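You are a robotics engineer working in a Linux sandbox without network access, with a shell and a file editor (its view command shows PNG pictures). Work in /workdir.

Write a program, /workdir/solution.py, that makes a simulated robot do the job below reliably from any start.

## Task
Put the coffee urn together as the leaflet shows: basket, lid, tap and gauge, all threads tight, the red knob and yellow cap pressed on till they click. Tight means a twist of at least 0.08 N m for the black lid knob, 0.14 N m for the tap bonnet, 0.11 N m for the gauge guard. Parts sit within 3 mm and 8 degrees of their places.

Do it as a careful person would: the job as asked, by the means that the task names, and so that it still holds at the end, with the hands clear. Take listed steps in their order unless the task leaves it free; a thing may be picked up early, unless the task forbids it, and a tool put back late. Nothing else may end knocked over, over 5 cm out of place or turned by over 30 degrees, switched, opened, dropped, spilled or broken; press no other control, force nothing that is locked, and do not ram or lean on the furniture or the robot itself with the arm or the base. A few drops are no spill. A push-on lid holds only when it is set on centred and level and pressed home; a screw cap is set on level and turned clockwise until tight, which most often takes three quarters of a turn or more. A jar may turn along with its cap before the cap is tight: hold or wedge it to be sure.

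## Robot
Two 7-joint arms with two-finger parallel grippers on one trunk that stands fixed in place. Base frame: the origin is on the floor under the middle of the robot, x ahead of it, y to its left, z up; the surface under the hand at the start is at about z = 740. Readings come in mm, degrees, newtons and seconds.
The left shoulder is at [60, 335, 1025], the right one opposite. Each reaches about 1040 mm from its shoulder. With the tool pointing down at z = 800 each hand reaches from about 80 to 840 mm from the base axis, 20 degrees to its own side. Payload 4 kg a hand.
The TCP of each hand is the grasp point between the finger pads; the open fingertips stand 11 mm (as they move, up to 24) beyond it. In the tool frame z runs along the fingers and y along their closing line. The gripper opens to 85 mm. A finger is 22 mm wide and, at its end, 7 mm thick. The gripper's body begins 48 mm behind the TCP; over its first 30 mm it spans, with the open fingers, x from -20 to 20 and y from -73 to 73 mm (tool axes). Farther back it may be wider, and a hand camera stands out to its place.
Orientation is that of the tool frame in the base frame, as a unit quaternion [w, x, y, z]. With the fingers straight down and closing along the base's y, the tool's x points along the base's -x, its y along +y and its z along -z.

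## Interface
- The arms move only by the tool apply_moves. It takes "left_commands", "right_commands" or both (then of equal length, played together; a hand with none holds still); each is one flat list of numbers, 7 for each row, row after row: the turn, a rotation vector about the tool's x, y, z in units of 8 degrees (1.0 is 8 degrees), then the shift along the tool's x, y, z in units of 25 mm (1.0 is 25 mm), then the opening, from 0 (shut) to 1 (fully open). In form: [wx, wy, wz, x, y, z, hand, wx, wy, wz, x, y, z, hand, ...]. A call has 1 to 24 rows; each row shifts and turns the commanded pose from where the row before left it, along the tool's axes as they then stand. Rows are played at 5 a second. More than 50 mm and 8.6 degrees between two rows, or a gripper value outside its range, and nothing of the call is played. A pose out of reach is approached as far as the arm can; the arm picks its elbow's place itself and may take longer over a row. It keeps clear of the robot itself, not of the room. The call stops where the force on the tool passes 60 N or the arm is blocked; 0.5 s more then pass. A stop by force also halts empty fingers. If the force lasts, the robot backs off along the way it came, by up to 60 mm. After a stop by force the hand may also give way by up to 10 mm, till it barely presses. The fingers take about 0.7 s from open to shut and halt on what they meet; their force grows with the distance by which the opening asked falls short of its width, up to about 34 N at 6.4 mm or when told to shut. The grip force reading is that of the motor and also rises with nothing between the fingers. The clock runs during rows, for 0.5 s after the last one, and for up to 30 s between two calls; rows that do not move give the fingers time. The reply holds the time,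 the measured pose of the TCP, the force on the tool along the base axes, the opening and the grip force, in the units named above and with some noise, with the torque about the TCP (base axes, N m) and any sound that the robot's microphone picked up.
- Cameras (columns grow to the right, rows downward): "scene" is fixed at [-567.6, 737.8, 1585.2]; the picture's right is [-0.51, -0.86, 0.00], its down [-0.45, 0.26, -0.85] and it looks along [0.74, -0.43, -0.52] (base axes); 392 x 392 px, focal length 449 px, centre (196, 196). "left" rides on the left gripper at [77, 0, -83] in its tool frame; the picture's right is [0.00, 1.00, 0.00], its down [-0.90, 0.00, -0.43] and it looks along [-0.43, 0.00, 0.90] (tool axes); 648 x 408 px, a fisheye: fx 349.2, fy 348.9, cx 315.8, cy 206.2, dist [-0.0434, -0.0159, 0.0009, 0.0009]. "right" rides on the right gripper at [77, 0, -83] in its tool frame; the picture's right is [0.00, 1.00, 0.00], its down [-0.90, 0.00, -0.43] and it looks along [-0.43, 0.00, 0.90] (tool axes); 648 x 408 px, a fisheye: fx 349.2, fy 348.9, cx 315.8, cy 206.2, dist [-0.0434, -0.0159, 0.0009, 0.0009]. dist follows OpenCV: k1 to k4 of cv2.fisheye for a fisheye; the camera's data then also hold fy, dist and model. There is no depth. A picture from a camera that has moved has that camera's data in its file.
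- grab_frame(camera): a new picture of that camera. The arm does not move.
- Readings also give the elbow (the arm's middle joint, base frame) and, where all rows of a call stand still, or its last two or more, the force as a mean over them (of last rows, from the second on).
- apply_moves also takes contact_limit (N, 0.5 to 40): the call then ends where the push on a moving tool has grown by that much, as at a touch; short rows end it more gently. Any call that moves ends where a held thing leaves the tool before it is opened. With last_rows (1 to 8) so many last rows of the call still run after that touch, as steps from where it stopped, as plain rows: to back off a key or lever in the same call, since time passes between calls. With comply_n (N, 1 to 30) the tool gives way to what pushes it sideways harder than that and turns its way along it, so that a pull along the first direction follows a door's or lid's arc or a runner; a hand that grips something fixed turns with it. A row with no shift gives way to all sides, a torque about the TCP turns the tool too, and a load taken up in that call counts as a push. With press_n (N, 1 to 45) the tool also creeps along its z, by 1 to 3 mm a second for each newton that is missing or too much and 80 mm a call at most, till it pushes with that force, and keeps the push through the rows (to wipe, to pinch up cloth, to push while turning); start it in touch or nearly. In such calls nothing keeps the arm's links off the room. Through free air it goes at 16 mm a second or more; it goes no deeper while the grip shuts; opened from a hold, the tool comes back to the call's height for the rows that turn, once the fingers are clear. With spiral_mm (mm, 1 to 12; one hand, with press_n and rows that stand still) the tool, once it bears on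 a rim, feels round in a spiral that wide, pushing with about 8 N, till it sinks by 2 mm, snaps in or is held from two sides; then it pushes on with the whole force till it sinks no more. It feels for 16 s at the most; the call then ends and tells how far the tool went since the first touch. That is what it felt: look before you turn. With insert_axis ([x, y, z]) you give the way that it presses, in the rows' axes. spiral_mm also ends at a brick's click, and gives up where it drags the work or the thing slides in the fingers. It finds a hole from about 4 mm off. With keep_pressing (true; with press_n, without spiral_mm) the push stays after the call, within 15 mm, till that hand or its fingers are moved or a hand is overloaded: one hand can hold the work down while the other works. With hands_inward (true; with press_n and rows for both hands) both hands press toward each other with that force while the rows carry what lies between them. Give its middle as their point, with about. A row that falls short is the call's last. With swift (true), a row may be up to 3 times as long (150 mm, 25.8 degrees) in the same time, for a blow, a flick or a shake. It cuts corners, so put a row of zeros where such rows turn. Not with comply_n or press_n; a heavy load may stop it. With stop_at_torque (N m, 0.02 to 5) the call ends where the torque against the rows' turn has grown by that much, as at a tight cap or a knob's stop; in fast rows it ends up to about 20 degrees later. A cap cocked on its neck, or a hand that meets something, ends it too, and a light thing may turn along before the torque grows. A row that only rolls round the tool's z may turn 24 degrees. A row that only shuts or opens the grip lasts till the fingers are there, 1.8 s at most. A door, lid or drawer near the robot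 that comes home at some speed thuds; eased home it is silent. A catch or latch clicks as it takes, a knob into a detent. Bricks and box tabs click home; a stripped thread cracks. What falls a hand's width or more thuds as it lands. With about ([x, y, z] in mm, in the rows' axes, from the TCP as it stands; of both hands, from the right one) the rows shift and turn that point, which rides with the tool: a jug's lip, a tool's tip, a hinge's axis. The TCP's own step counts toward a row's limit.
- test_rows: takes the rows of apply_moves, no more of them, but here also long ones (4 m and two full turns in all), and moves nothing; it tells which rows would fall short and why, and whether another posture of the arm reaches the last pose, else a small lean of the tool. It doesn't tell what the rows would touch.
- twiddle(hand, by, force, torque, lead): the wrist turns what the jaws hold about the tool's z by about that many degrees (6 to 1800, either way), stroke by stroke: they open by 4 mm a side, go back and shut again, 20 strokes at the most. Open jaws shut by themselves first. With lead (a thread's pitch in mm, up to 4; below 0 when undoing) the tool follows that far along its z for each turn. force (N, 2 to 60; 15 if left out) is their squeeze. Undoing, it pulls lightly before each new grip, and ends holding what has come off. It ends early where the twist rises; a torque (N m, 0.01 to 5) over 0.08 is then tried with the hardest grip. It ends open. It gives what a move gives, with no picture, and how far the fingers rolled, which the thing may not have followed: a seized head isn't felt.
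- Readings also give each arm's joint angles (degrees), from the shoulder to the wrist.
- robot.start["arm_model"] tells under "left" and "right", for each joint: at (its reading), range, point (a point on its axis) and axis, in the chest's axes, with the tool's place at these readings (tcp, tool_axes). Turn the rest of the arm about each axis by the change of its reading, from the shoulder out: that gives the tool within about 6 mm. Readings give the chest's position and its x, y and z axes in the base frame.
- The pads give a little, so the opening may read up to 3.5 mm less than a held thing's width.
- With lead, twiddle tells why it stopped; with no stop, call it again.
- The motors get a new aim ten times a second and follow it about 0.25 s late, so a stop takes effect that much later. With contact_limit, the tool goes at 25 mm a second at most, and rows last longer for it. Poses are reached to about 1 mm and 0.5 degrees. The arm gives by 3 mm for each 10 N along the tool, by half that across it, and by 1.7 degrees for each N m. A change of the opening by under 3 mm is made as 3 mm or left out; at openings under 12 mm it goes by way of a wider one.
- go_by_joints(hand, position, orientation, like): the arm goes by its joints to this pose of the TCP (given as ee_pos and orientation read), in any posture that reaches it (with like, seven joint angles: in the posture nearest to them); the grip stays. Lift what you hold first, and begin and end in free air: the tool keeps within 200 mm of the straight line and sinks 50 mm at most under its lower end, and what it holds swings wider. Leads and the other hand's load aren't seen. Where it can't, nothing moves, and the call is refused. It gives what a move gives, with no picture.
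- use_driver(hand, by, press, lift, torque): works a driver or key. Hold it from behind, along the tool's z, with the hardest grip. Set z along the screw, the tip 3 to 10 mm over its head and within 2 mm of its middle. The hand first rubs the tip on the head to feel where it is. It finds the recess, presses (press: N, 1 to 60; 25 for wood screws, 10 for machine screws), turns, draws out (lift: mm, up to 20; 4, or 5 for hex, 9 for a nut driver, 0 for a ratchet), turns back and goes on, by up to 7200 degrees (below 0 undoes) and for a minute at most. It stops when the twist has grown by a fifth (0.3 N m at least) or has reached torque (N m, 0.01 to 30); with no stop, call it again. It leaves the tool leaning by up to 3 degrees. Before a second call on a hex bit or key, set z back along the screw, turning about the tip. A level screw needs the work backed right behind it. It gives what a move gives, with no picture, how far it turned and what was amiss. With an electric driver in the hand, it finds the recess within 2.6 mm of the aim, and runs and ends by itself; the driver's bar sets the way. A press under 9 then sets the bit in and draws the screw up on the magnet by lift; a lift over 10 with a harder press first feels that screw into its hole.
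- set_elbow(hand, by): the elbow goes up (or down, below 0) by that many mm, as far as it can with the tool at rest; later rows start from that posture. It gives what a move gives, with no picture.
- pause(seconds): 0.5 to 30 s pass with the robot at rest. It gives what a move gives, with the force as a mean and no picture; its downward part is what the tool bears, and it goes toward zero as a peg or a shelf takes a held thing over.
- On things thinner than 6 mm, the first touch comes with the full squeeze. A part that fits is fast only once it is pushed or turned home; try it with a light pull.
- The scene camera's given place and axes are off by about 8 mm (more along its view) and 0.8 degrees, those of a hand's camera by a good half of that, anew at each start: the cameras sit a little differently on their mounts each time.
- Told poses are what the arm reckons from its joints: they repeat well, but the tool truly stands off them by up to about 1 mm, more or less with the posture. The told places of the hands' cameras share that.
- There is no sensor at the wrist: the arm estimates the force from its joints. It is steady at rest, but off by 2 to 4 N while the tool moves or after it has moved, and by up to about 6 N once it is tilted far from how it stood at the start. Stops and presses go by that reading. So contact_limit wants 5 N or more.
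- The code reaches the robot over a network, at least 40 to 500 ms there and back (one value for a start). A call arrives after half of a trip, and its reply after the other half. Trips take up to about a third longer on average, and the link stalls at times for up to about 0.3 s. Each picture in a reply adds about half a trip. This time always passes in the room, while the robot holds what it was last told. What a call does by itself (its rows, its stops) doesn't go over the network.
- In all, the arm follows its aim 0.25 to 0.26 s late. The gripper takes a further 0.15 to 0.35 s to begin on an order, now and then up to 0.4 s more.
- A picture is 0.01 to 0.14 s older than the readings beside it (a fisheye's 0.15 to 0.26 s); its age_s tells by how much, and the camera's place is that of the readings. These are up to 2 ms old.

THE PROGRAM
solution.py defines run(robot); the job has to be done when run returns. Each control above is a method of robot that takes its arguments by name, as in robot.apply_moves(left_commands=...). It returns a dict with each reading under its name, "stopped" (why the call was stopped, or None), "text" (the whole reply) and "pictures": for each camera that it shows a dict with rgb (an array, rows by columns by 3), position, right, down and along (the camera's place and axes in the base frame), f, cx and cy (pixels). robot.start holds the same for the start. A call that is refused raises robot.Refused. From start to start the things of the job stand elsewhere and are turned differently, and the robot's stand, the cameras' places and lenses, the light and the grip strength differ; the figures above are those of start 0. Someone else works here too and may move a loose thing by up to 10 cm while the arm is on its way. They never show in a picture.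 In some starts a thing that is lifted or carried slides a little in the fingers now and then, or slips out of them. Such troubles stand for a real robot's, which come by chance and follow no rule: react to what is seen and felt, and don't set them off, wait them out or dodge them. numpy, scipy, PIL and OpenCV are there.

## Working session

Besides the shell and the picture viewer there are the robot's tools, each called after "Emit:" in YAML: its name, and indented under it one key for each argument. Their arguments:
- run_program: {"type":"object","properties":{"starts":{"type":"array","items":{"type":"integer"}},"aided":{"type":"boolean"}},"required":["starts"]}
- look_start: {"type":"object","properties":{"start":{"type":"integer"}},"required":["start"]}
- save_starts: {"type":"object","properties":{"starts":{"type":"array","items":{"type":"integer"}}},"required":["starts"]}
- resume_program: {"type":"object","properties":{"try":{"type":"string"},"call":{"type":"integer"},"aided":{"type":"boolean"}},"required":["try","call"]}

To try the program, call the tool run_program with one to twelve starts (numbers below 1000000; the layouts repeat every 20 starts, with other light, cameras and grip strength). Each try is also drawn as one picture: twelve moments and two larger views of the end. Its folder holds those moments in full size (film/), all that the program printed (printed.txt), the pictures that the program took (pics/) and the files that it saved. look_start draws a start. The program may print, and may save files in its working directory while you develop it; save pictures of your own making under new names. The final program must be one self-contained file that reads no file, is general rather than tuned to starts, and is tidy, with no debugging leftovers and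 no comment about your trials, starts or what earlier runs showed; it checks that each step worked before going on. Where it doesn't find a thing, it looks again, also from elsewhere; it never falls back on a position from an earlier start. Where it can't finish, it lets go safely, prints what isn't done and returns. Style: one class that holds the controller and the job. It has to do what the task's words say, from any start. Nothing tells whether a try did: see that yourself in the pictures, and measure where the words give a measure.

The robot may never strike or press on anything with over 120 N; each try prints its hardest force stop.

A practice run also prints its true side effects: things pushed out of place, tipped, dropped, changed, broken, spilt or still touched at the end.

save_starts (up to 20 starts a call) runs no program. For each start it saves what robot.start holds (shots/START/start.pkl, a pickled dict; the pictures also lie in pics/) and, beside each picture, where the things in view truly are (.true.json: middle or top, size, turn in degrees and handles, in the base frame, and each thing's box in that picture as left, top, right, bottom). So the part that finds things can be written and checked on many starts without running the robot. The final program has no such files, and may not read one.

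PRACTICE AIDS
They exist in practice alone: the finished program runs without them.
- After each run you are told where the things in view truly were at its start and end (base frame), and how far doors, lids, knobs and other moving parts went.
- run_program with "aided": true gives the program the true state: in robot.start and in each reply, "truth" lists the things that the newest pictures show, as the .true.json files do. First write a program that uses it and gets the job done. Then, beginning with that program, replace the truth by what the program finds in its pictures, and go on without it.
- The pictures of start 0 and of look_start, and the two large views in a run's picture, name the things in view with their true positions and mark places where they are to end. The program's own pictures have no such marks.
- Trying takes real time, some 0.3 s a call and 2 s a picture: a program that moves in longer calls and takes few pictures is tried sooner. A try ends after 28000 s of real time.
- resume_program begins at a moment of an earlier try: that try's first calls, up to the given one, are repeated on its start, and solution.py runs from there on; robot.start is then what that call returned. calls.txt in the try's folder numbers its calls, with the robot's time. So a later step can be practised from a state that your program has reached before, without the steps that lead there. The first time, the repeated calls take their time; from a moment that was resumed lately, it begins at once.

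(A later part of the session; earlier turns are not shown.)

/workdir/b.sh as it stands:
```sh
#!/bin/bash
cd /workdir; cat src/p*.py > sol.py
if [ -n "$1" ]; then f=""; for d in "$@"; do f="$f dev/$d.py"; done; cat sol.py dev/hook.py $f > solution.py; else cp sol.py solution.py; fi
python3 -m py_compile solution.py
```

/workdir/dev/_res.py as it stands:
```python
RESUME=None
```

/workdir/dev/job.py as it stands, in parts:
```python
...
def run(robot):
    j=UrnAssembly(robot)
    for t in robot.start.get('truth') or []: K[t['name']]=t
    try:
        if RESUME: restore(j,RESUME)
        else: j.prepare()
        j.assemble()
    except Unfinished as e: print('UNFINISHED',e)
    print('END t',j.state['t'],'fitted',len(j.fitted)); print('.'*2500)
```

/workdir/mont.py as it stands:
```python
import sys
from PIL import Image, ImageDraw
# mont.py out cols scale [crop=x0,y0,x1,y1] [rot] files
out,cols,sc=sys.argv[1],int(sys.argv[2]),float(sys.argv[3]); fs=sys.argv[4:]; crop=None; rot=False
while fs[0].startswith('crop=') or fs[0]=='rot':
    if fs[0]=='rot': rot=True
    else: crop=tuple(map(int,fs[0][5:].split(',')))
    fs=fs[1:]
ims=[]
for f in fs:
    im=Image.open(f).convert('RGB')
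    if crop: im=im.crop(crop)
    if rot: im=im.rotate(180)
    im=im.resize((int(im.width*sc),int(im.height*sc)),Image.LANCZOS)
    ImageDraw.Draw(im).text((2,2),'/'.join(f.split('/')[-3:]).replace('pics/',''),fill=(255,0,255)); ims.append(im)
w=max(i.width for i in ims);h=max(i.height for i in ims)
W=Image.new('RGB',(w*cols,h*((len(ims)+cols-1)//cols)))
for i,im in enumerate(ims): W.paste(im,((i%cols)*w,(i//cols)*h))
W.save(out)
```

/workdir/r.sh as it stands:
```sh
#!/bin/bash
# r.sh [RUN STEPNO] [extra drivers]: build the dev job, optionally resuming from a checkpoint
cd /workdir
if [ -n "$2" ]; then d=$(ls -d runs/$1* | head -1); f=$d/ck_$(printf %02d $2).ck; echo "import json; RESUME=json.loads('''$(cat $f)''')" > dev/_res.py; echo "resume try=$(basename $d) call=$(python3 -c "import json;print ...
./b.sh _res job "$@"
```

```bash
cd /workdir; sed -i "s/; print('.'\*2500)/; print('\\\\n'*2500)/" dev/job.py; grep -v '^\.\.\.' runs/025_start29/printed.txt | sed -e 's/array//g; s/np.float64//g; s/  */ /g' | cut -c1-200
```

```text
calib [ 1.62 -0.68 1.97 -0.77 0.15 -0.19] [428.88 347.65 745. ] [0.09 0.05 0.15 0.06 0.14 0.08 0.13 0.03 0. 0.1 0.02 0.01 0.08 0.12 0.13 0.28]
calib [-1.85 -2.36 3.23 -0.24 -0.21 -0.7 ] [ 614.33 -275.51 745. ] [0.21 0.12 0.06 0.22 0.02 0. 0.41 0.2 0.01 0.01 0.03 0.1 0.14 0.07 0.3 0.06]
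 SURVEY MISS gauge guard [544, 547, 14, 130]
 SURVEY MISS narrow tap spring [816, 2, 244, 780]
urn [508.64 -34.12 740. ] 0.7419605387322935 192.0 1.5498686825035448 0.051553195130824014
 true urn (([509.1 , -33.13, 847. ]), -167.0)
 TRUE MOVED coffee urn body [475. -41. 847.] -> [495.0, -68.0, 847.0] tilt 0 z[740.0, 955.0] t 161.6
urn [499.11 -34.14 740. ] 0.7255869258904725 160.5 0.15217537375645904 0.12542753169784218
urn [498.97 -33.79 740. ] 0.743739658694623 262.5 0.21610744435138596 0.14679951649947506
 true urn (([499.87, -33.34, 847. ]), -98.0)
 TRUE MOVED coffee urn body [495. -68. 847.] -> [527.0, -52.0, 847.0] tilt 0 z[740.0, 955.0] t 206.9
urn [495.59 -35.67 740. ] 0.7045201230914433 331.5 0.8315990705443561 0.061895507778629455
 true urn (([496.39, -35.03, 847. ]), -29.0)
== pump tube t=214 call 103
 found 0.68 [615.58 181.54 827.5 ] [0. 0. 1.] true [617.0, 181.0, 827.0] tilt 0 z[745.0, 910.0]
 hover pump tube [616.28 181.39 745. ] 0.5315990654022558 [ 0.7 -0.16 0. ] 0.0 0.0
 held [ -0.86 0. 139.39] 10.0
 grip pump tube [0.48 0.88] [0.55 0.88] [-0.57 0. -1.32] [1.03 0. 0.02]
 aim pump tube [495.59 -35.67 740. ] [('coffee urn body', 0.75, ([496.08, -33.94, 740. ]))]
 true guide [527.0, -52.0, 847.0] tilt 0 z[740.0, 955.0]
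 lower pump tube 0.3 t=245.4 l [495.9 -33.7 925.7] hd -40.5 lean [-0.29 -0.14] F [-1.2 0.8 0.7] Tz 0.08 w 10.0 35.8 stopped in row 22 (left hand): the force on the tool changed by as much as was asked
 seat pump tube [0.56 1. ] [0.57 1. ] [ 0.89 -0.87 1.5 ]
 SEATED pump tube [496.0, -34.0, 868.0] tilt 0 z[786.0, 951.0] want 786
== wide basket spring t=254 call 122
 found 0.79 [ 524.87 -240.44 755.75] [0. 0. 1.] true [525.0, -241.0, 756.0] tilt 0 z[745.0, 767.0]
 hover wide basket spring [ 525.04 -240.62 745. ] 0.6023022181459357 [ 0.17 -0.18 0. ] -30.0 0.0
 held [-1.24 0. 32.8 ] 17.5
 grip wide basket spring [0.3 0.55] [0.42 0.97] [-32.39 0. 36.17] [26.64 -0. 6.69]
 aim wide basket spring [496.08 -33.94 740. ] [('coffee urn body', 0.7, ([495.86, -35.78, 740. ])), ('pump tube', 0.56, ([496.41, -33.32, 786. ]))]
 true guide [496.0, -34.0, 868.0] tilt 0 z[786.0, 951.0]
 lower wide basket spring -0.1 t=279.8 r [497.2 -32.6 926.7] hd 34.7 lean [-0.4 -0.25] F [ 1.9 -1.9 1.2] Tz 0.01 w 17.5 17.6 
 seat wide basket spring [0.27 1. ] [0.32 1. ] [-13.39 -10.48 -47.89]
 SEATED wide basket spring [496.0, -34.0, 876.0] tilt 0 z[865.0, 887.0] want 865
== coffee basket t=288 call 139
 found 0.75 [436.05 203.69 769. ] [0. 0. 1.] true [436.0, 204.0, 769.0] tilt 0 z[745.0, 793.0]
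 hover coffee basket [435.59 203.71 745. ] 0.5650458869242083 [-0.46 0.02 0. ] 0.0 0.0
 held [-0.22 -0. 48. ] 16.0
 grip coffee basket [0.56 0.62] [0.58 0.65] [2.51 0. 0.58] [-2.25 -0. 0.06]
 aim coffee basket [496.08 -33.94 740. ] [('coffee urn body', 0.32, ([495.32, -34.93, 740. ])), ('pump tube', 0.54, ([495.43, -33.28, 786. ]))]
 true guide [496.0, -34.0, 868.0] tilt 0 z[786.0, 951.0]
 lower coffee basket -0.2 t=315.6 l [496.3 -33.9 934.8] hd -40.2 lean [-0.14 0.29] F [-1.5 0.9 2.6] Tz 0.14 w 16.0 36.2 stopped in row 19 (left hand): the force on the tool changed by as much as was a
 seat coffee basket [0.53 0.85] [0.63 0.86] [ 0.82 -0.82 -0.19]
 SEATED coffee basket [496.0, -34.0, 911.0] tilt 0 z[887.0, 935.0] want 887
== mesh filter t=319 call 156
 found 0.93 [428.85 347.68 756. ] [0. 0. 1.] true [429.0, 348.0, 756.0] tilt 0 z[745.0, 767.0]
 hover mesh filter [428.66 347.75 745. ] 0.8941657562940651 [-0.19 0.07 0. ] 15.0 0.0
 held [-0.93 -0. 33. ] 25.2
 grip mesh filter [0.67 0.74] [0.68 0.74] [-0.31 -0. -0.22] [ 0.46 -0. 0. ]
 aim mesh filter [496.08 -33.94 740. ] [('coffee urn body', 0.4, ([495.72, -35.06, 740. ])), ('coffee basket', 0.78, ([496.06, -33.95, 887. ]))]
 true guide [496.0, -34.0, 911.0] tilt 0 z[887.0, 935.0]
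 lower mesh filter -0.4 t=344.2 l [496.9 -35.1 922.6] hd -40.1 lean [ 0.07 -0.15] F [-0.1 2.3 2.9] Tz 0.03 w 24.5 35.8 
 seat mesh filter [0.7 1. ] [0.71 1. ] [ 0.14 -0.49 0.73]
 SEATED mesh filter [497.0, -35.0, 901.0] tilt 0 z[890.0, 912.0] want 890
== water spreader t=353 call 173
 found 0.84 [ 614.98 -275.03 753. ] [0. 0. 1.] true [615.0, -276.0, 753.0] tilt 0 z[745.0, 761.0]
 hover water spreader [ 615.06 -275.5 745. ] 0.7606266854055924 [ 0.09 -0.47 0. ] 0.0 0.0
 held [ 0.36 0. 29. ] 22.0
 grip water spreader [0.66 0.7 ] [0.72 0.7 ] [-0.15 0. 0.74] [0.87 0. 0.01]
 aim water spreader [496.08 -33.94 740. ] [('coffee urn body', 0.33, ([492.85, -36.28, 740. ])), ('pump tube', 0.3, ([496.12, -34.74, 786. ]))]
 true guide [496.0, -34.0, 868.0] tilt 0 z[786.0, 951.0]
 lower water spreader 0.4 t=377.6 r [495.5 -34.9 964.4] hd 34.7 lean [0.26 0.32] F [ 1.4 -1.6 4.7] Tz 0.03 w 22.0 36.0 
 seat water spreader [0.62 0.89] [0.83 0.89] [-1.14 0.18 -0.93]
 SEATED water spreader [495.0, -34.0, 943.0] tilt 0 z[935.0, 951.0] want 935
== urn lid t=386 call 191
 found 0.81 [592.06 323.4 766.5 ] [0. 0. 1.] true [592.0, 324.0, 766.0] tilt 0 z[745.0, 788.0]
 hover urn lid [591.93 323.97 745. ] 0.7530560669998229 [-0.13 0.57 0. ] 0.0 0.0
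 held [ 0.31 0. 47.2 ] 24.0
 grip urn lid [0.65 0.73] [0.66 0.73] [ 0. 0. -0.07] [ 0.49 -0. 0. ]
 aim urn lid [496.08 -33.94 740. ] [('coffee urn body', 0.4, ([499.18, -37.97, 740. ]))]
 true guide [527.0, -52.0, 847.0] tilt 0 z[740.0, 955.0]
 lower urn lid 6.0 t=409.0 l [498.1 -36.9 999.2] hd -40.1 lean [0.04 0.11] F [-1.8 1.3 -1.7] Tz 0.01 w 24.0 35.9 stopped in row 6 (left hand): the force on the tool changed by as much as was asked; th
 lower urn lid 5.6 t=411.9 l [498.7 -37.7 998.8] hd -40.1 lean [-0.04 -0.11] F [-1.2 2.3 0.2] Tz 0.04 w 24.0 35.4 stopped in row 4 (left hand): the force on the tool changed by as much as was asked; t
 lower urn lid 5.3 t=414.9 l [499.7 -38. 998.5] hd -40.6 lean [ 0.07 -0.15] F [-0.7 2.3 0.7] Tz 0.02 w 24.0 35.7 stopped in row 4 (left hand): the force on the tool changed by as much as was asked; th
 lower urn lid 5.3 t=417.8 l [499.5 -37.8 998.5] hd -40.1 lean [0.04 0.11] F [-1.2 2.5 -0.6] Tz -0.02 w 24.0 35.7 stopped in row 4 (left hand): the force on the tool changed by as much as was asked; t
 lower urn lid 5.2 t=420.8 l [499. -37.1 998.4] hd -40.2 lean [-0.04 -0.11] F [0.3 1.5 0.3] Tz 0.06 w 24.0 35.9 stopped in row 4 (left hand): the force on the tool changed by as much as was asked; the
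 lower urn lid 5.5 t=423.7 l [499. -37.7 998.7] hd -40.2 lean [-0.28 0.23] F [-0.4 1.2 0.1] Tz 0.07 w 24.0 36.5 stopped in row 4 (left hand): the force on the tool changed by as much as was asked; the
 lower urn lid 4.9 t=426.7 l [500.1 -38.5 998.1] hd -40.2 lean [-0.04 -0.11] F [-0.6 0.7 0.8] Tz 0.08 w 24.0 35.6 stopped in row 4 (left hand): the force on the tool changed by as much as was asked; t
 lower urn lid 5.0 t=429.7 l [499.3 -37.3 998.2] hd -40.2 lean [ 0.11 -0.04] F [-1.1 0.6 0.4] Tz -0.01 w 24.0 36.0 stopped in row 4 (left hand): the force on the tool changed by as much as was asked; 
 lower urn lid 5.1 t=432.7 l [498.4 -36.1 998.3] hd -40.3 lean [ 0.11 -0.04] F [0. 0.2 1.1] Tz 0.02 w 24.0 36.0 stopped in row 4 (left hand): the force on the tool changed by as much as was asked; the
 lower urn lid 5.0 t=435.7 l [497.9 -36. 998.2] hd -40.3 lean [-0.11 0.04] F [-1.5 2.2 0.5] Tz 0.04 w 24.0 35.7 stopped in row 4 (left hand): the force on the tool changed by as much as was asked; the
 lower urn lid 5.7 t=438.6 l [498.1 -39.4 998.9] hd -39.9 lean [-0.11 0.04] F [-0.2 1.5 -0.2] Tz 0.01 w 24.0 35.9 stopped in row 4 (left hand): the force on the tool changed by as much as was asked; t
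 lower urn lid 4.4 t=441.6 l [499.3 -39.5 997.6] hd -40.3 lean [-0.08 -0.22] F [0.5 1.2 1.2] Tz 0.1 w 24.0 35.7 stopped in row 4 (left hand): the force on the tool changed by as much as was asked; the
urn lid: the urn lid does not go into its place; trying again
 TRUE INHAND urn lid [ 0.44 0.29 -0.21] tilt 7 t 446.4
 grip urn lid [0.1 0.73] [0.49 0.75] [ 3.39 -0. 0.24] [-9.6 -0. 0.85]
 aim urn lid [499.18 -37.97 740. ] [('coffee urn body', 0.36, ([494.93, -34.11, 740. ]))]
 true guide [527.0, -52.0, 847.0] tilt 0 z[740.0, 955.0]
 lower urn lid -0.5 t=451.6 l [495. -34.6 992.7] hd -40.2 lean [ 0.14 -0.29] F [ 0.6 -1.2 3. ] Tz 0.12 w 24.0 35.7 
 seat urn lid [0.65 0.88] [0.65 0.88] [ 0.2 0.03 -0.17]
 SEATED urn lid [496.0, -35.0, 967.0] tilt 0 z[946.0, 989.0] want 946
== black lid knob t=459 call 237
 found 0.65 [ 675.72 -531.6 754. ] [0. 0. 1.] true [676.0, -532.0, 754.0] tilt 0 z[740.0, 768.0]
 hover black lid knob [ 675.62 -531.47 740. ] 0.4280812919890989 [-0.1 0.14 0. ] 0.0 0.0
 held [-0.62 0. 35.1 ] 34.0
 grip black lid knob [0.44 0.69] [0.54 0.75] [-11.86 0. 3.16] [27.01 0. 6.89]
 aim black lid knob [494.93 -34.11 740. ] [('coffee urn body', 0.31, ([493.38, -40.64, 740. ])), ('urn lid', 0.43, ([495.12, -34.61, 946. ]))]
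 true guide [496.0, -35.0, 967.0] tilt 0 z[946.0, 989.0]
 lower black lid knob 0.6 t=486.4 r [ 496.4 -34.9 1015.7] hd 34.7 lean [-0.11 -0.03] F [ 1. -2.2 3.2] Tz 0.12 w 33.5 35.1 stopped in row 6 (right hand): the force on the tool changed by as much as was
 turn 220 t=501.8 r [ 496. -36.9 1013.4] hd -75.5 lean [ 0.4 -0.6] F [ 0.2 -6.2 17.5] Tz 0.09 w 33.5 35.7 
 turn 320 t=518.7 r [ 499. -31.5 1003. ] hd 43.9 lean [ 0.07 -0.47] F [ 2. -1. 1.9] Tz 0.05 w 33.5 35.6 stopped in row 14 (right hand): the torque grew by the amount asked; the commanded pose is now t
 turn 540 t=533.0 r [ 495.7 -35.5 1013.9] hd -75.5 lean [ 0.36 -0.28] F [-0.9 -1.2 20.1] Tz -0.03 w 33.2 36.1 
 turn 761 t=551.8 r [ 496.3 -36.1 1002.5] hd -75.8 lean [-0.14 -0.18] F [-3. -3.7 16.5] Tz 0.03 w 33.5 35.5 
 turn 981 t=570.5 r [ 496.4 -36.9 1002.8] hd -75.6 lean [-0.05 -0.25] F [-0.8 -6. 18.4] Tz 0.05 w 33.5 35.4 
 turn 1069 t=585.6 r [ 498.7 -30. 1000.8] hd 56.8 lean [ 0.36 -0.19] F [ 2.9 -0.2 2.3] Tz -0.02 w 33.5 36.4 stopped in row 12 (right hand): the torque grew by the amount asked; the commanded pose is n
 turn 1084 t=594.2 r [ 496. -34.5 1011.4] hd 129.3 lean [ 0.37 -0.3 ] F [ 0.9 -2.5 1.7] Tz -0.1 w 33.5 35.1 stopped in row 4 (right hand): the torque grew by the amount asked; the commanded pose is no
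 tight (1084.6006433601253, True)
 seat black lid knob [0.4 1. ] [0.55 1. ] [ 2.27 -1.36 -3.85]
 SEATED black lid knob [496.0, -35.0, 991.0] tilt 0 z[977.0, 1005.0] want 977
== seat cup t=598 call 290
 found 0.86 [ 414.78 -240.53 754. ] [0. 0. 1.] true [415.0, -241.0, 754.0] tilt 0 z[745.0, 763.0]
 hover seat cup [ 415.19 -240.94 745. ] 0.8353484781375188 [ 0.42 -0.41 0. ] -30.0 0.0
 held [-0.26 -0. 35.7 ] 15.2
 grip seat cup [0.38 0.73] [0.46 0.8 ] [-14.98 0. 24.23] [-4.09 -0. 0.15]
 aim seat cup [611.81 -97.57 799. ] [('tap', 0.77, ([ 614.24, -100.51, 799. ]))]
 true guide -
 lower seat cup -0.6 t=622.5 r [ 614.6 -100.6 868.1] hd -28.5 lean [-0.11 0.03] F [-0.1 -1.5 3.9] Tz 0.07 w 15.2 5.9 
 seat seat cup [0.08 1. ] [0.25 1. ] [ 1.37 -1.52 25.06]
 SEATED seat cup [614.0, -101.0, 821.0] tilt 0 z[812.0, 830.0] want 812
== tap stem t=626 call 305
 found 0.74 [ 414.73 -305.64 776. ] [0. 0. 1.] true [415.0, -306.0, 776.0] tilt 0 z[745.0, 807.0]
 hover tap stem [ 414.92 -305.76 745. ] 0.6638898931296567 [ 0.19 -0.12 0. ] 0.0 0.0
 held [ 0.78 -0. 63.5 ] 6.0
 grip tap stem [0.39 0.6 ] [0.44 0.62] [-0.26 -0. 1.31] [ 0.39 -0. -0. ]
 aim tap stem [ 614.24 -100.51 799. ] [('tap', 0.84, ([ 614.18, -100.44, 799. ]))]
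 true guide -
 lower tap stem 0.1 t=649.7 r [613.7 -99.8 881.6] hd -28.4 lean [0.2 0.31] F [ 0.7 -0.9 2.3] Tz 0.0 w 6.0 34.4 stopped in row 10 (right hand): the force on the tool changed by as much as was asked; th
 seat tap stem [0.45 1. ] [0.46 1. ] [ 0.73 -0.1 0.97]
 SEATED tap stem [614.0, -100.0, 849.0] tilt 0 z[818.0, 880.0] want 818
== narrow tap spring t=653 call 321
 found 0.64 [ 391.35 -516.76 749.75] [0. 0. 1.] true [391.0, -517.0, 750.0] tilt 0 z[740.0, 760.0]
 hover narrow tap spring [ 390.52 -516.41 740. ] 0.4790168185359616 [-0.83 0.36 0. ] 15.0 0.0
 held [-1. -0. 32.99] 12.5
 TRUE INHAND narrow tap spring [-0.86 0.5 -1.73] tilt 0 t 676.8
 grip narrow tap spring [0.21 0.52] [0.25 1. ] [-48.66 0. 67.07] [-2.34 -0. 0.03]
 aim narrow tap spring [ 614.18 -100.44 799. ] [('tap', 0.72, ([ 614.24, -100.31, 799. ])), ('tap stem', 0.48, ([ 614.55, -100.57, 818. ]))]
 true guide [614.0, -100.0, 849.0] tilt 0 z[818.0, 880.0]
 lower narrow tap spring 0.3 t=683.6 r [ 614.9 -101.5 868.3] hd -28.6 lean [-0.08 0.14] F [ 0.5 -2.2 6.5] Tz 0.12 w 12.5 19.9 
 seat narrow tap spring [0.35 1. ] [0.45 1. ] [ 0.31 -1.92 3.82]
 SEATED narrow tap spring [613.0, -101.0, 843.0] tilt 0 z[833.0, 853.0] want 833
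== tap bonnet t=687 call 338
 found 0.53 [ 490.65 -300.9 756.5 ] [0. 0. 1.] true [490.0, -301.0, 756.0] tilt 0 z[745.0, 768.0]
 hover tap bonnet [ 490.31 -300.93 745. ] 0.507079249563159 [-0.34 -0.02 0. ] -45.0 0.0
 held [ 0.98 0. 31. ] 34.8
 grip tap bonnet [0.64 0.73] [0.69 0.74] [-0.1 -0. 0.88] [-1.97 0. 0.04]
 aim tap bonnet [ 614.24 -100.31 799. ] [('tap', 0.68, ([ 614.14, -100.09, 799. ])), ('tap stem', 0.42, ([605.29, -96.22, 818. ]))]
 true guide [614.0, -100.0, 849.0] tilt 0 z[818.0, 880.0]
 lower tap bonnet 30.0 t=711.5 r [605.9 -96.2 902. ] hd -28.8 lean [0.03 0.11] F [ 1.5 -1.1 3.8] Tz -0.01 w 34.8 35.7 stopped in row 7 (right hand): the force on the tool changed by as much as was ask
 lower tap bonnet 29.3 t=714.5 r [606.1 -94.9 901.3] hd -28.2 lean [ 0.11 -0.5 ] F [ 2.8 -0.4 3. ] Tz -0.07 w 34.8 35.7 stopped in row 5 (right hand): the force on the tool changed by as much as was a
 lower tap bonnet 27.5 t=717.5 r [608.1 -95.6 899.5] hd -28.2 lean [ 0.47 -0.95] F [1. 0. 0.5] Tz 0.0 w 34.8 35.8 stopped in row 6 (right hand): the force on the tool changed by as much as was asked; 
 lower tap bonnet 29.0 t=720.5 r [606.1 -94.2 901. ] hd -28.4 lean [ 0.17 -0.28] F [ 1. -1.5 4.1] Tz 0.01 w 34.8 35.7 stopped in row 5 (right hand): the force on the tool changed by as much as was ask
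 lower tap bonnet 29.1 t=723.3 r [603.7 -95.9 901.1] hd -28.4 lean [-0.08 -0.33] F [ 2.3 -1.8 3.1] Tz 0.03 w 34.8 35.9 stopped in row 4 (right hand): the force on the tool changed by as much as was as
 lower tap bonnet 29.1 t=726.2 r [605.5 -96.2 901.1] hd -28.4 lean [ 0.17 -0.28] F [ 2.6 -1.1 2.9] Tz -0.16 w 34.8 35.3 stopped in row 5 (right hand): the force on the tool changed by as much as was a
 lower tap bonnet 18.8 t=729.8 r [610.7 -96.1 890.8] hd -28.4 lean [ 0.19 -0.64] F [ 1.2 -0.5 4. ] Tz -0.08 w 34.8 35.9 stopped in row 8 (right hand): the force on the tool changed by as much as was a
 lower tap bonnet 19.0 t=732.6 r [607.2 -94.4 891. ] hd -28.2 lean [ 0.3 -0.67] F [ 1.2 -0.6 5.2] Tz -0.04 w 34.8 35.6 stopped in row 4 (right hand): the force on the tool changed by as much as was as
 lower tap bonnet 18.8 t=735.6 r [606.4 -94.1 890.8] hd -28.7 lean [-0.11 0.03] F [ 1.4 -1.6 5. ] Tz -0.12 w 34.8 35.6 stopped in row 5 (right hand): the force on the tool changed by as much as was as
 lower tap bonnet 19.0 t=738.5 r [607.4 -96.3 891. ] hd -28.6 lean [ 0.08 -0.61] F [ 1.9 -1.5 4.4] Tz -0.16 w 34.8 35.9 stopped in row 5 (right hand): the force on the tool changed by as much as was a
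 lower tap bonnet 18.9 t=741.5 r [607.8 -97.3 890.9] hd -28.6 lean [ 0.22 -0.53] F [ 2.6 -1.3 4.6] Tz -0.13 w 34.8 35.8 stopped in row 5 (right hand): the force on the tool changed by as much as was a
 lower tap bonnet 18.8 t=744.3 r [609.1 -97.7 890.8] hd -28.6 lean [ 0.41 -0.7 ] F [ 2.6 -0.1 5. ] Tz -0.01 w 34.8 36.1 stopped in row 5 (right hand): the force on the tool changed by as much as was a
tap bonnet: the tap bonnet does not go into its place; trying again
 TRUE INHAND tap bonnet [-0.11 -0.41 0.33] tilt 2 t 747.7
 grip tap bonnet [0.63 0.73] [0.73 0.73] [0.16 0. 0.88] [-3.66 -0. 0.13]
 aim tap bonnet [ 614.14 -100.09 799. ] [('tap', 0.74, ([ 614.17, -100.42, 799. ])), ('tap stem', 0.45, ([605.96, -95.47, 818. ]))]
 true guide [615.0, -100.0, 849.0] tilt 0 z[818.0, 880.0]
 lower tap bonnet 28.9 t=753.1 r [606.2 -94.3 900.9] hd -28.6 lean [ 0.08 -0.14] F [ 0. -0.9 2.7] Tz 0.06 w 34.8 35.7 stopped in row 8 (right hand): the force on the tool changed by as much as was ask
 lower tap bonnet 29.0 t=756.0 r [606.7 -94.4 901. ] hd -28.6 lean [ 0.16 -0.75] F [ 0.9 -1.2 2.2] Tz 0.01 w 34.8 36.3 stopped in row 5 (right hand): the force on the tool changed by as much as was as
 lower tap bonnet 28.6 t=758.9 r [608.2 -94.8 900.6] hd -28.6 lean [-0.11 -0.44] F [ 2.2 -2.2 3.9] Tz -0.01 w 34.8 35.8 stopped in row 5 (right hand): the force on the tool changed by as much as was a
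 lower tap bonnet 28.9 t=761.8 r [605.2 -94.1 900.9] hd -28.5 lean [ 0.22 -0.06] F [ 2.8 -1.4 4.5] Tz -0.17 w 34.8 35.8 stopped in row 4 (right hand): the force on the tool changed by as much as was a
 lower tap bonnet 28.8 t=764.7 r [605.3 -94.9 900.8] hd -28.6 lean [-0.22 -0.42] F [ 2.6 -0.5 2.9] Tz 0.05 w 34.8 35.5 stopped in row 5 (right hand): the force on the tool changed by as much as was as
 lower tap bonnet 28.7 t=767.6 r [606.8 -95.3 900.7] hd -28.6 lean [-0.14 -0.56] F [ 0.5 -0.3 2.6] Tz 0.02 w 34.8 35.8 stopped in row 5 (right hand): the force on the tool changed by as much as was as
 lower tap bonnet 28.6 t=770.6 r [609. -94.2 900.6] hd -28.6 lean [ 0.05 -0.72] F [ 0.6 -1.6 3.7] Tz 0.07 w 34.8 36.0 stopped in row 5 (right hand): the force on the tool changed by as much as was ask
 lower tap bonnet 28.9 t=773.5 r [608.3 -92.7 900.9] hd -28.6 lean [ 0.33 -0.56] F [ 0.7 -3.5 2.7] Tz -0.04 w 34.8 35.6 stopped in row 5 (right hand): the force on the tool changed by as much as was a
 lower tap bonnet 28.6 t=776.5 r [606.1 -92.7 900.6] hd -28.6 lean [-0.03 -0.58] F [ 0.4 -2.4 2.8] Tz 0.06 w 34.8 35.7 stopped in row 5 (right hand): the force on the tool changed by as much as was as
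 lower tap bonnet 28.7 t=779.4 r [604.6 -94.4 900.7] hd -28.6 lean [ 0.11 -0.5 ] F [ 0.9 -2.1 2.3] Tz 0.04 w 34.8 35.4 stopped in row 5 (right hand): the force on the tool changed by as much as was as
 lower tap bonnet 28.5 t=782.3 r [606.6 -96.3 900.5] hd -28.7 lean [ 0.38 -0.81] F [ 0.9 -0.3 2.6] Tz -0.12 w 34.8 35.7 stopped in row 5 (right hand): the force on the tool changed by as much as was a
 lower tap bonnet 29.0 t=785.1 r [606.5 -96.6 901. ] hd -28.7 lean [-0.28 0.31] F [ 1.1 -1.7 4.1] Tz -0.1 w 34.8 35.5 stopped in row 4 (right hand): the force on the tool changed by as much as was ask
tap bonnet: the tap bonnet does not go into its place; trying again
 TRUE INHAND tap bonnet [-0.3 0.3 0.2] tilt 3 t 789.5
 grip tap bonnet [0.6 0.73] [0.72 0.73] [ 0.21 -0. 0.9 ] [-4.3 0. 0.18]
 aim tap bonnet [ 614.17 -100.42 799. ] [('tap', 0.7, ([ 613.86, -100.39, 799. ])), ('tap stem', 0.34, ([611.58, -97.98, 818. ]))]
 true guide [614.0, -100.0, 849.0] tilt 0 z[818.0, 880.0]
 lower tap bonnet 19.7 t=795.1 r [610.8 -97.2 891.7] hd -28.7 lean [ 0.08 -0.14] F [-0.4 -1.2 3.2] Tz -0.04 w 34.8 35.4 stopped in row 9 (right hand): the force on the tool changed by as much as was a
 lower tap bonnet 18.8 t=798.3 r [612. -97.8 890.8] hd -28.2 lean [ 0.06 -0.25] F [ 0.1 -1.7 4.2] Tz -0.04 w 34.8 36.4 stopped in row 6 (right hand): the force on the tool changed by as much as was as
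 lower tap bonnet 19.0 t=801.3 r [611.9 -97.4 891. ] hd -28.7 lean [-0.08 0.14] F [-0.5 -1.1 5.5] Tz -0.02 w 34.8 35.4 stopped in row 5 (right hand): the force on the tool changed by as much as was as
 lower tap bonnet 18.8 t=804.2 r [610.3 -96.5 890.8] hd -28.7 lean [-0.06 -0.22] F [-0.4 -0.8 4.2] Tz -0.05 w 34.8 35.7 stopped in row 4 (right hand): the force on the tool changed by as much as was a
 lower tap bonnet 18.8 t=807.1 r [610.4 -97.7 890.8] hd -28.2 lean [ 0.28 -0.31] F [ 2.1 -0.3 3.8] Tz 0.01 w 34.8 35.9 stopped in row 5 (right hand): the force on the tool changed by as much as was as
 lower tap bonnet 18.9 t=810.0 r [609.8 -97.6 890.9] hd -28.1 lean [-0.22 0.06] F [ 1.6 -1.8 2.9] Tz -0.13 w 34.8 36.1 stopped in row 4 (right hand): the force on the tool changed by as much as was as
 lower tap bonnet 0.1 t=813.6 r [ 612.9 -100.3 872.1] hd -28.6 lean [0.03 0.58] F [ 0.2 -1.6 2.8] Tz 0.02 w 34.8 35.7 stopped in row 7 (right hand): the force on the tool changed by as much as was ask
 turn 88 t=822.9 r [ 614.4 -101.5 870.5] hd -72.9 lean [-0.21 0.3 ] F [ 1.7 -3.4 3.5] Tz 0.06 w 36.0 36.2 
 turn 176 t=833.6 r [ 614.2 -101.1 870. ] hd -72.2 lean [-0.07 -0.09] F [ 0. -5.3 6.2] Tz 0.05 w 36.0 35.8 
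 turn 264 t=844.0 r [ 614.1 -100.8 869.1] hd -72.8 lean [ 0.02 -0.16] F [ 2.6 -1.5 5.8] Tz 0.04 w 35.5 35.6 
 turn 352 t=856.1 r [ 614.1 -100.3 867.1] hd -72.4 lean [-0.07 -0.09] F [ 2.6 -4.6 6. ] Tz 0.03 w 35.5 35.3 
 turn 440 t=866.6 r [ 613.9 -100.1 866.2] hd -72.6 lean [-0.16 -0.02] F [ 2. -3.4 4.2] Tz 0.05 w 35.2 35.5 
 turn 528 t=878.2 r [ 614. -100.4 867.2] hd -72.3 lean [-0.11 -0.35] F [ 0.5 -4.5 6.6] Tz 0.06 w 35.2 35.8 
 turn 616 t=888.7 r [ 614.1 -100.1 866.7] hd -72.5 lean [0.04 0.25] F [ 1.9 -4.7 4.5] Tz 0.02 w 34.8 36.2 
 turn 704 t=900.9 r [ 614. -100.2 868.5] hd -72.5 lean [ 0.21 -0.3 ] F [-0.1 0.2 6.6] Tz 0.01 w 34.8 35.8 
 turn 791 t=911.4 r [ 614.3 -100.1 865.8] hd -72.3 lean [0.36 0.3 ] F [ 1.8 -2. 7.6] Tz 0.13 w 35.2 36.0 
 turn 880 t=921.8 r [ 614.2 -100.2 864.8] hd -72.8 lean [-0.09 0.07] F [-0.5 -1.1 5.9] Tz -0.12 w 35.5 35.9 
 turn 968 t=932.4 r [ 614.4 -100.4 864.7] hd -72.5 lean [ 0. -0.] F [-1.2 -4.9 5.8] Tz 0.08 w 35.5 36.3 
 turn 1056 t=942.9 r [614.1 -99.8 866.4] hd -72.5 lean [-0.25 0.04] F [-0.2 -0.8 6.8] Tz 0.1 w 35.5 36.3 
 turn 1078 t=952.4 r [ 613.1 -100.6 863.4] hd -6.3 lean [ 0.33 -0.25] F [-0.4 0. 1.8] Tz -0.18 w 36.0 35.2 stopped in row 4 (right hand): the torque grew by the amount asked; the commanded pose is now
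 turn 1084 t=959.4 r [ 614.9 -100.5 866.1] hd 8.9 lean [-0.21 -0.25] F [ 2.9 -1.1 2.4] Tz -0.2 w 34.8 36.6 stopped in row 3 (right hand): the torque grew by the amount asked; the commanded pose is now
 tight ((1084.6153103145264), True)
 seat tap bonnet [0.42 1. ] [0.45 1. ] [-0.44 -0.62 -2.6 ]
 SEATED tap bonnet [614.0, -101.0, 847.0] tilt 0 z[835.0, 858.0] want 835.5
== red tap knob t=963 call 479
 found 0.71 [ 484.86 -365.79 760.5 ] [0. 0. 1.] true [485.0, -366.0, 760.0] tilt 0 z[745.0, 776.0]
 hover red tap knob [ 485.65 -365.9 745. ] 0.5579158764545231 [ 0.79 -0.12 0. ] -15.0 0.0
 held [-0.15 0. 37. ] 21.5
 grip red tap knob [0.45 0.63] [0.47 0.63] [ 0.6 -0. 0.23] [-1.26 -0. 0.01]
 aim red tap knob [ 613.86 -100.39 799. ] [('tap', 0.2, ([ 604.61, -102.03, 799. ])), ('tap stem', 0.08, ([ 614.42, -100.75, 818. ]))]
 grip red tap knob [0.45 0.63] [0.46 0.65] [ 0.24 -0. 0.82] [-1.3 -0. 0.02]
 aim red tap knob [ 613.86 -100.39 799. ] [('tap', 0.25, ([616.88, -96.18, 799. ])), ('tap stem', 0.09, ([ 614.56, -101.17, 818. ]))]
red tap knob: the tap stem is not where it was; trying again
 grip red tap knob [0.45 0.63] [0.47 0.63] [ 0.57 -0. 0.24] [-1.16 0. 0.01]
 aim red tap knob [ 613.86 -100.39 799. ] [('tap', 0.19, ([616.39, -95.89, 799. ])), ('tap stem', 0.13, ([ 614.28, -101.05, 818. ]))]
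 grip red tap knob [0.45 0.63] [0.46 0.65] [ 0.4 -0. 0.58] [-1.3 -0. 0.01]
 aim red tap knob [ 613.86 -100.39 799. ] [('tap', 0.23, ([ 604.61, -102.21, 799. ])), ('tap stem', 0.08, ([ 614.81, -101.05, 818. ]))]
red tap knob: the tap stem is not where it was; trying again
 grip red tap knob [0.45 0.63] [0.47 0.64] [ 0.42 -0. 0.38] [-1.13 -0. 0.01]
 aim red tap knob [ 613.86 -100.39 799. ] [('tap', 0.2, ([616.53, -96.04, 799. ])), ('tap stem', 0.09, ([ 614.32, -101.02, 818. ]))]
 grip red tap knob [0.45 0.63] [0.47 0.64] [ 0.31 -0. 0.65] [-1.23 0. 0.01]
 aim red tap knob [ 613.86 -100.39 799. ] [('tap', 0.21, ([616.93, -95.93, 799. ])), ('tap stem', 0.07, ([ 614.77, -101.03, 818. ]))]
red tap knob: the tap stem is not where it was; trying again
 grip red tap knob [0.44 0.63] [0.46 0.65] [0.5 0. 0.42] [-1.43 -0. 0.02]
 aim red tap knob [ 613.86 -100.39 799. ] [('tap', 0.21, ([616.99, -97.21, 799. ])), ('tap stem', 0.08, ([ 614.4, -101. , 818. ]))]
 grip red tap knob [0.45 0.63] [0.46 0.65] [0.42 0. 0.55] [-1.29 0. 0.01]
 aim red tap knob [ 613.86 -100.39 799. ] [('tap', 0.23, ([ 603.68, -101.7 , 799. ])), ('tap stem', 0.1, ([ 614.69, -100.99, 818. ]))]
red tap knob: the tap stem is not where it was; trying again
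 grip red tap knob [0.45 0.63] [0.47 0.63] [0.62 0. 0.24] [-1.26 -0. 0.01]
 aim red tap knob [ 613.86 -100.39 799. ] [('tap', 0.2, ([ 603.47, -101.98, 799. ])), ('tap stem', 0.12, ([ 614.35, -100.98, 818. ]))]
 grip red tap knob [0.45 0.63] [0.46 0.65] [ 0.34 -0. 0.68] [-1.33 0. 0.02]
 aim red tap knob [ 613.86 -100.39 799. ] [('tap', 0.22, ([609.32, -91.45, 799. ])), ('tap stem', 0.1, ([ 614.37, -101.17, 818. ]))]
red tap knob: the tap stem is not where it was; trying again
 grip red tap knob [0.45 0.63] [0.47 0.63] [0.63 0. 0.24] [-1.29 -0. 0.01]
 aim red tap knob [ 613.86 -100.39 799. ] [('tap', 0.2, ([615.99, -95.38, 799. ])), ('tap stem', 0.09, ([ 614.27, -101.08, 818. ]))]
 grip red tap knob [0.45 0.63] [0.47 0.65] [0.4 0. 0.6] [-1.3 -0. 0.02]
 aim red tap knob [ 613.86 -100.39 799. ] [('tap', 0.23, ([609.72, -91.76, 799. ])), ('tap stem', 0.08, ([ 614.65, -101.06, 818. ]))]
red tap knob: the tap stem is not where it was; trying again
 grip red tap knob [0.46 0.63] [0.48 0.64] [0.53 0. 0.33] [-1.19 -0. 0.01]
 aim red tap knob [ 613.86 -100.39 799. ] [('tap', 0.19, ([616.69, -95.34, 799. ])), ('tap stem', 0.12, ([ 614.51, -100.92, 818. ]))]
 grip red tap knob [0.45 0.63] [0.47 0.65] [0.41 0. 0.65] [-1.37 -0. 0.02]
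 aim red tap knob [ 613.86 -100.39 799. ] [('tap', 0.25, ([616.82, -96.57, 799. ])), ('tap stem', 0.11, ([ 614.57, -101.31, 818. ]))]
red tap knob: the tap stem is not where it was; trying again
UNFINISHED the red tap knob could not be fitted
END t 1017.1 fitted 11
```

```bash
cd /workdir
cd runs/025_start29; ls *.png | grep -E 'urn\.png|aim' | tr '\n' ' '; cd ../..; python3 mont.py tmp/a.png 3 1 runs/025_start29/0{28,29,30}_urn.png $(ls runs/025_start29/*aim_urn_lid.png | head -1) $(ls runs/025_start29/*aim_water*.png | head -1) $(ls runs/025_start29/*aim_black*.png | head -1) $(ls runs/025_start29/*aim_narrow*.png | head -1) $(ls runs/025_start29/*aim_tap_bon*.png | head -1) $(ls runs/025_start29/*aim_red*.png | head -1)
```

```text
025_urn.png 026_urn.png 027_urn.png 028_urn.png 029_urn.png 030_urn.png 031_urn.png 032_urn.png 033_urn.png 034_urn.png 037_aim_pump_tube.png 041_aim_wide_basket_spring.png 045_aim_coffee_basket.png 049_aim_mesh_filter.png 053_aim_water_spreader.png 057_aim_urn_lid.png 058_aim_urn_lid.png 062_aim_black_lid_knob.png 066_aim_seat_cup.png 070_aim_tap_stem.png 074_aim_narrow_tap_spring.png 078_aim_tap_bonnet.png 079_aim_tap_bonnet.png 080_aim_tap_bonnet.png 084_aim_red_tap_knob.png 085_aim_red_tap_knob.png 086_aim_red_tap_knob.png 087_aim_red_tap_knob.png 088_aim_red_tap_knob.png 089_aim_red_tap_knob.png 090_aim_red_tap_knob.png 091_aim_red_tap_knob.png 092_aim_red_tap_knob.png 093_aim_red_tap_knob.png 094_aim_red_tap_knob.png 095_aim_red_tap_knob.png 096_aim_red_tap_knob.png 097_aim_red_tap_knob.png 
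```

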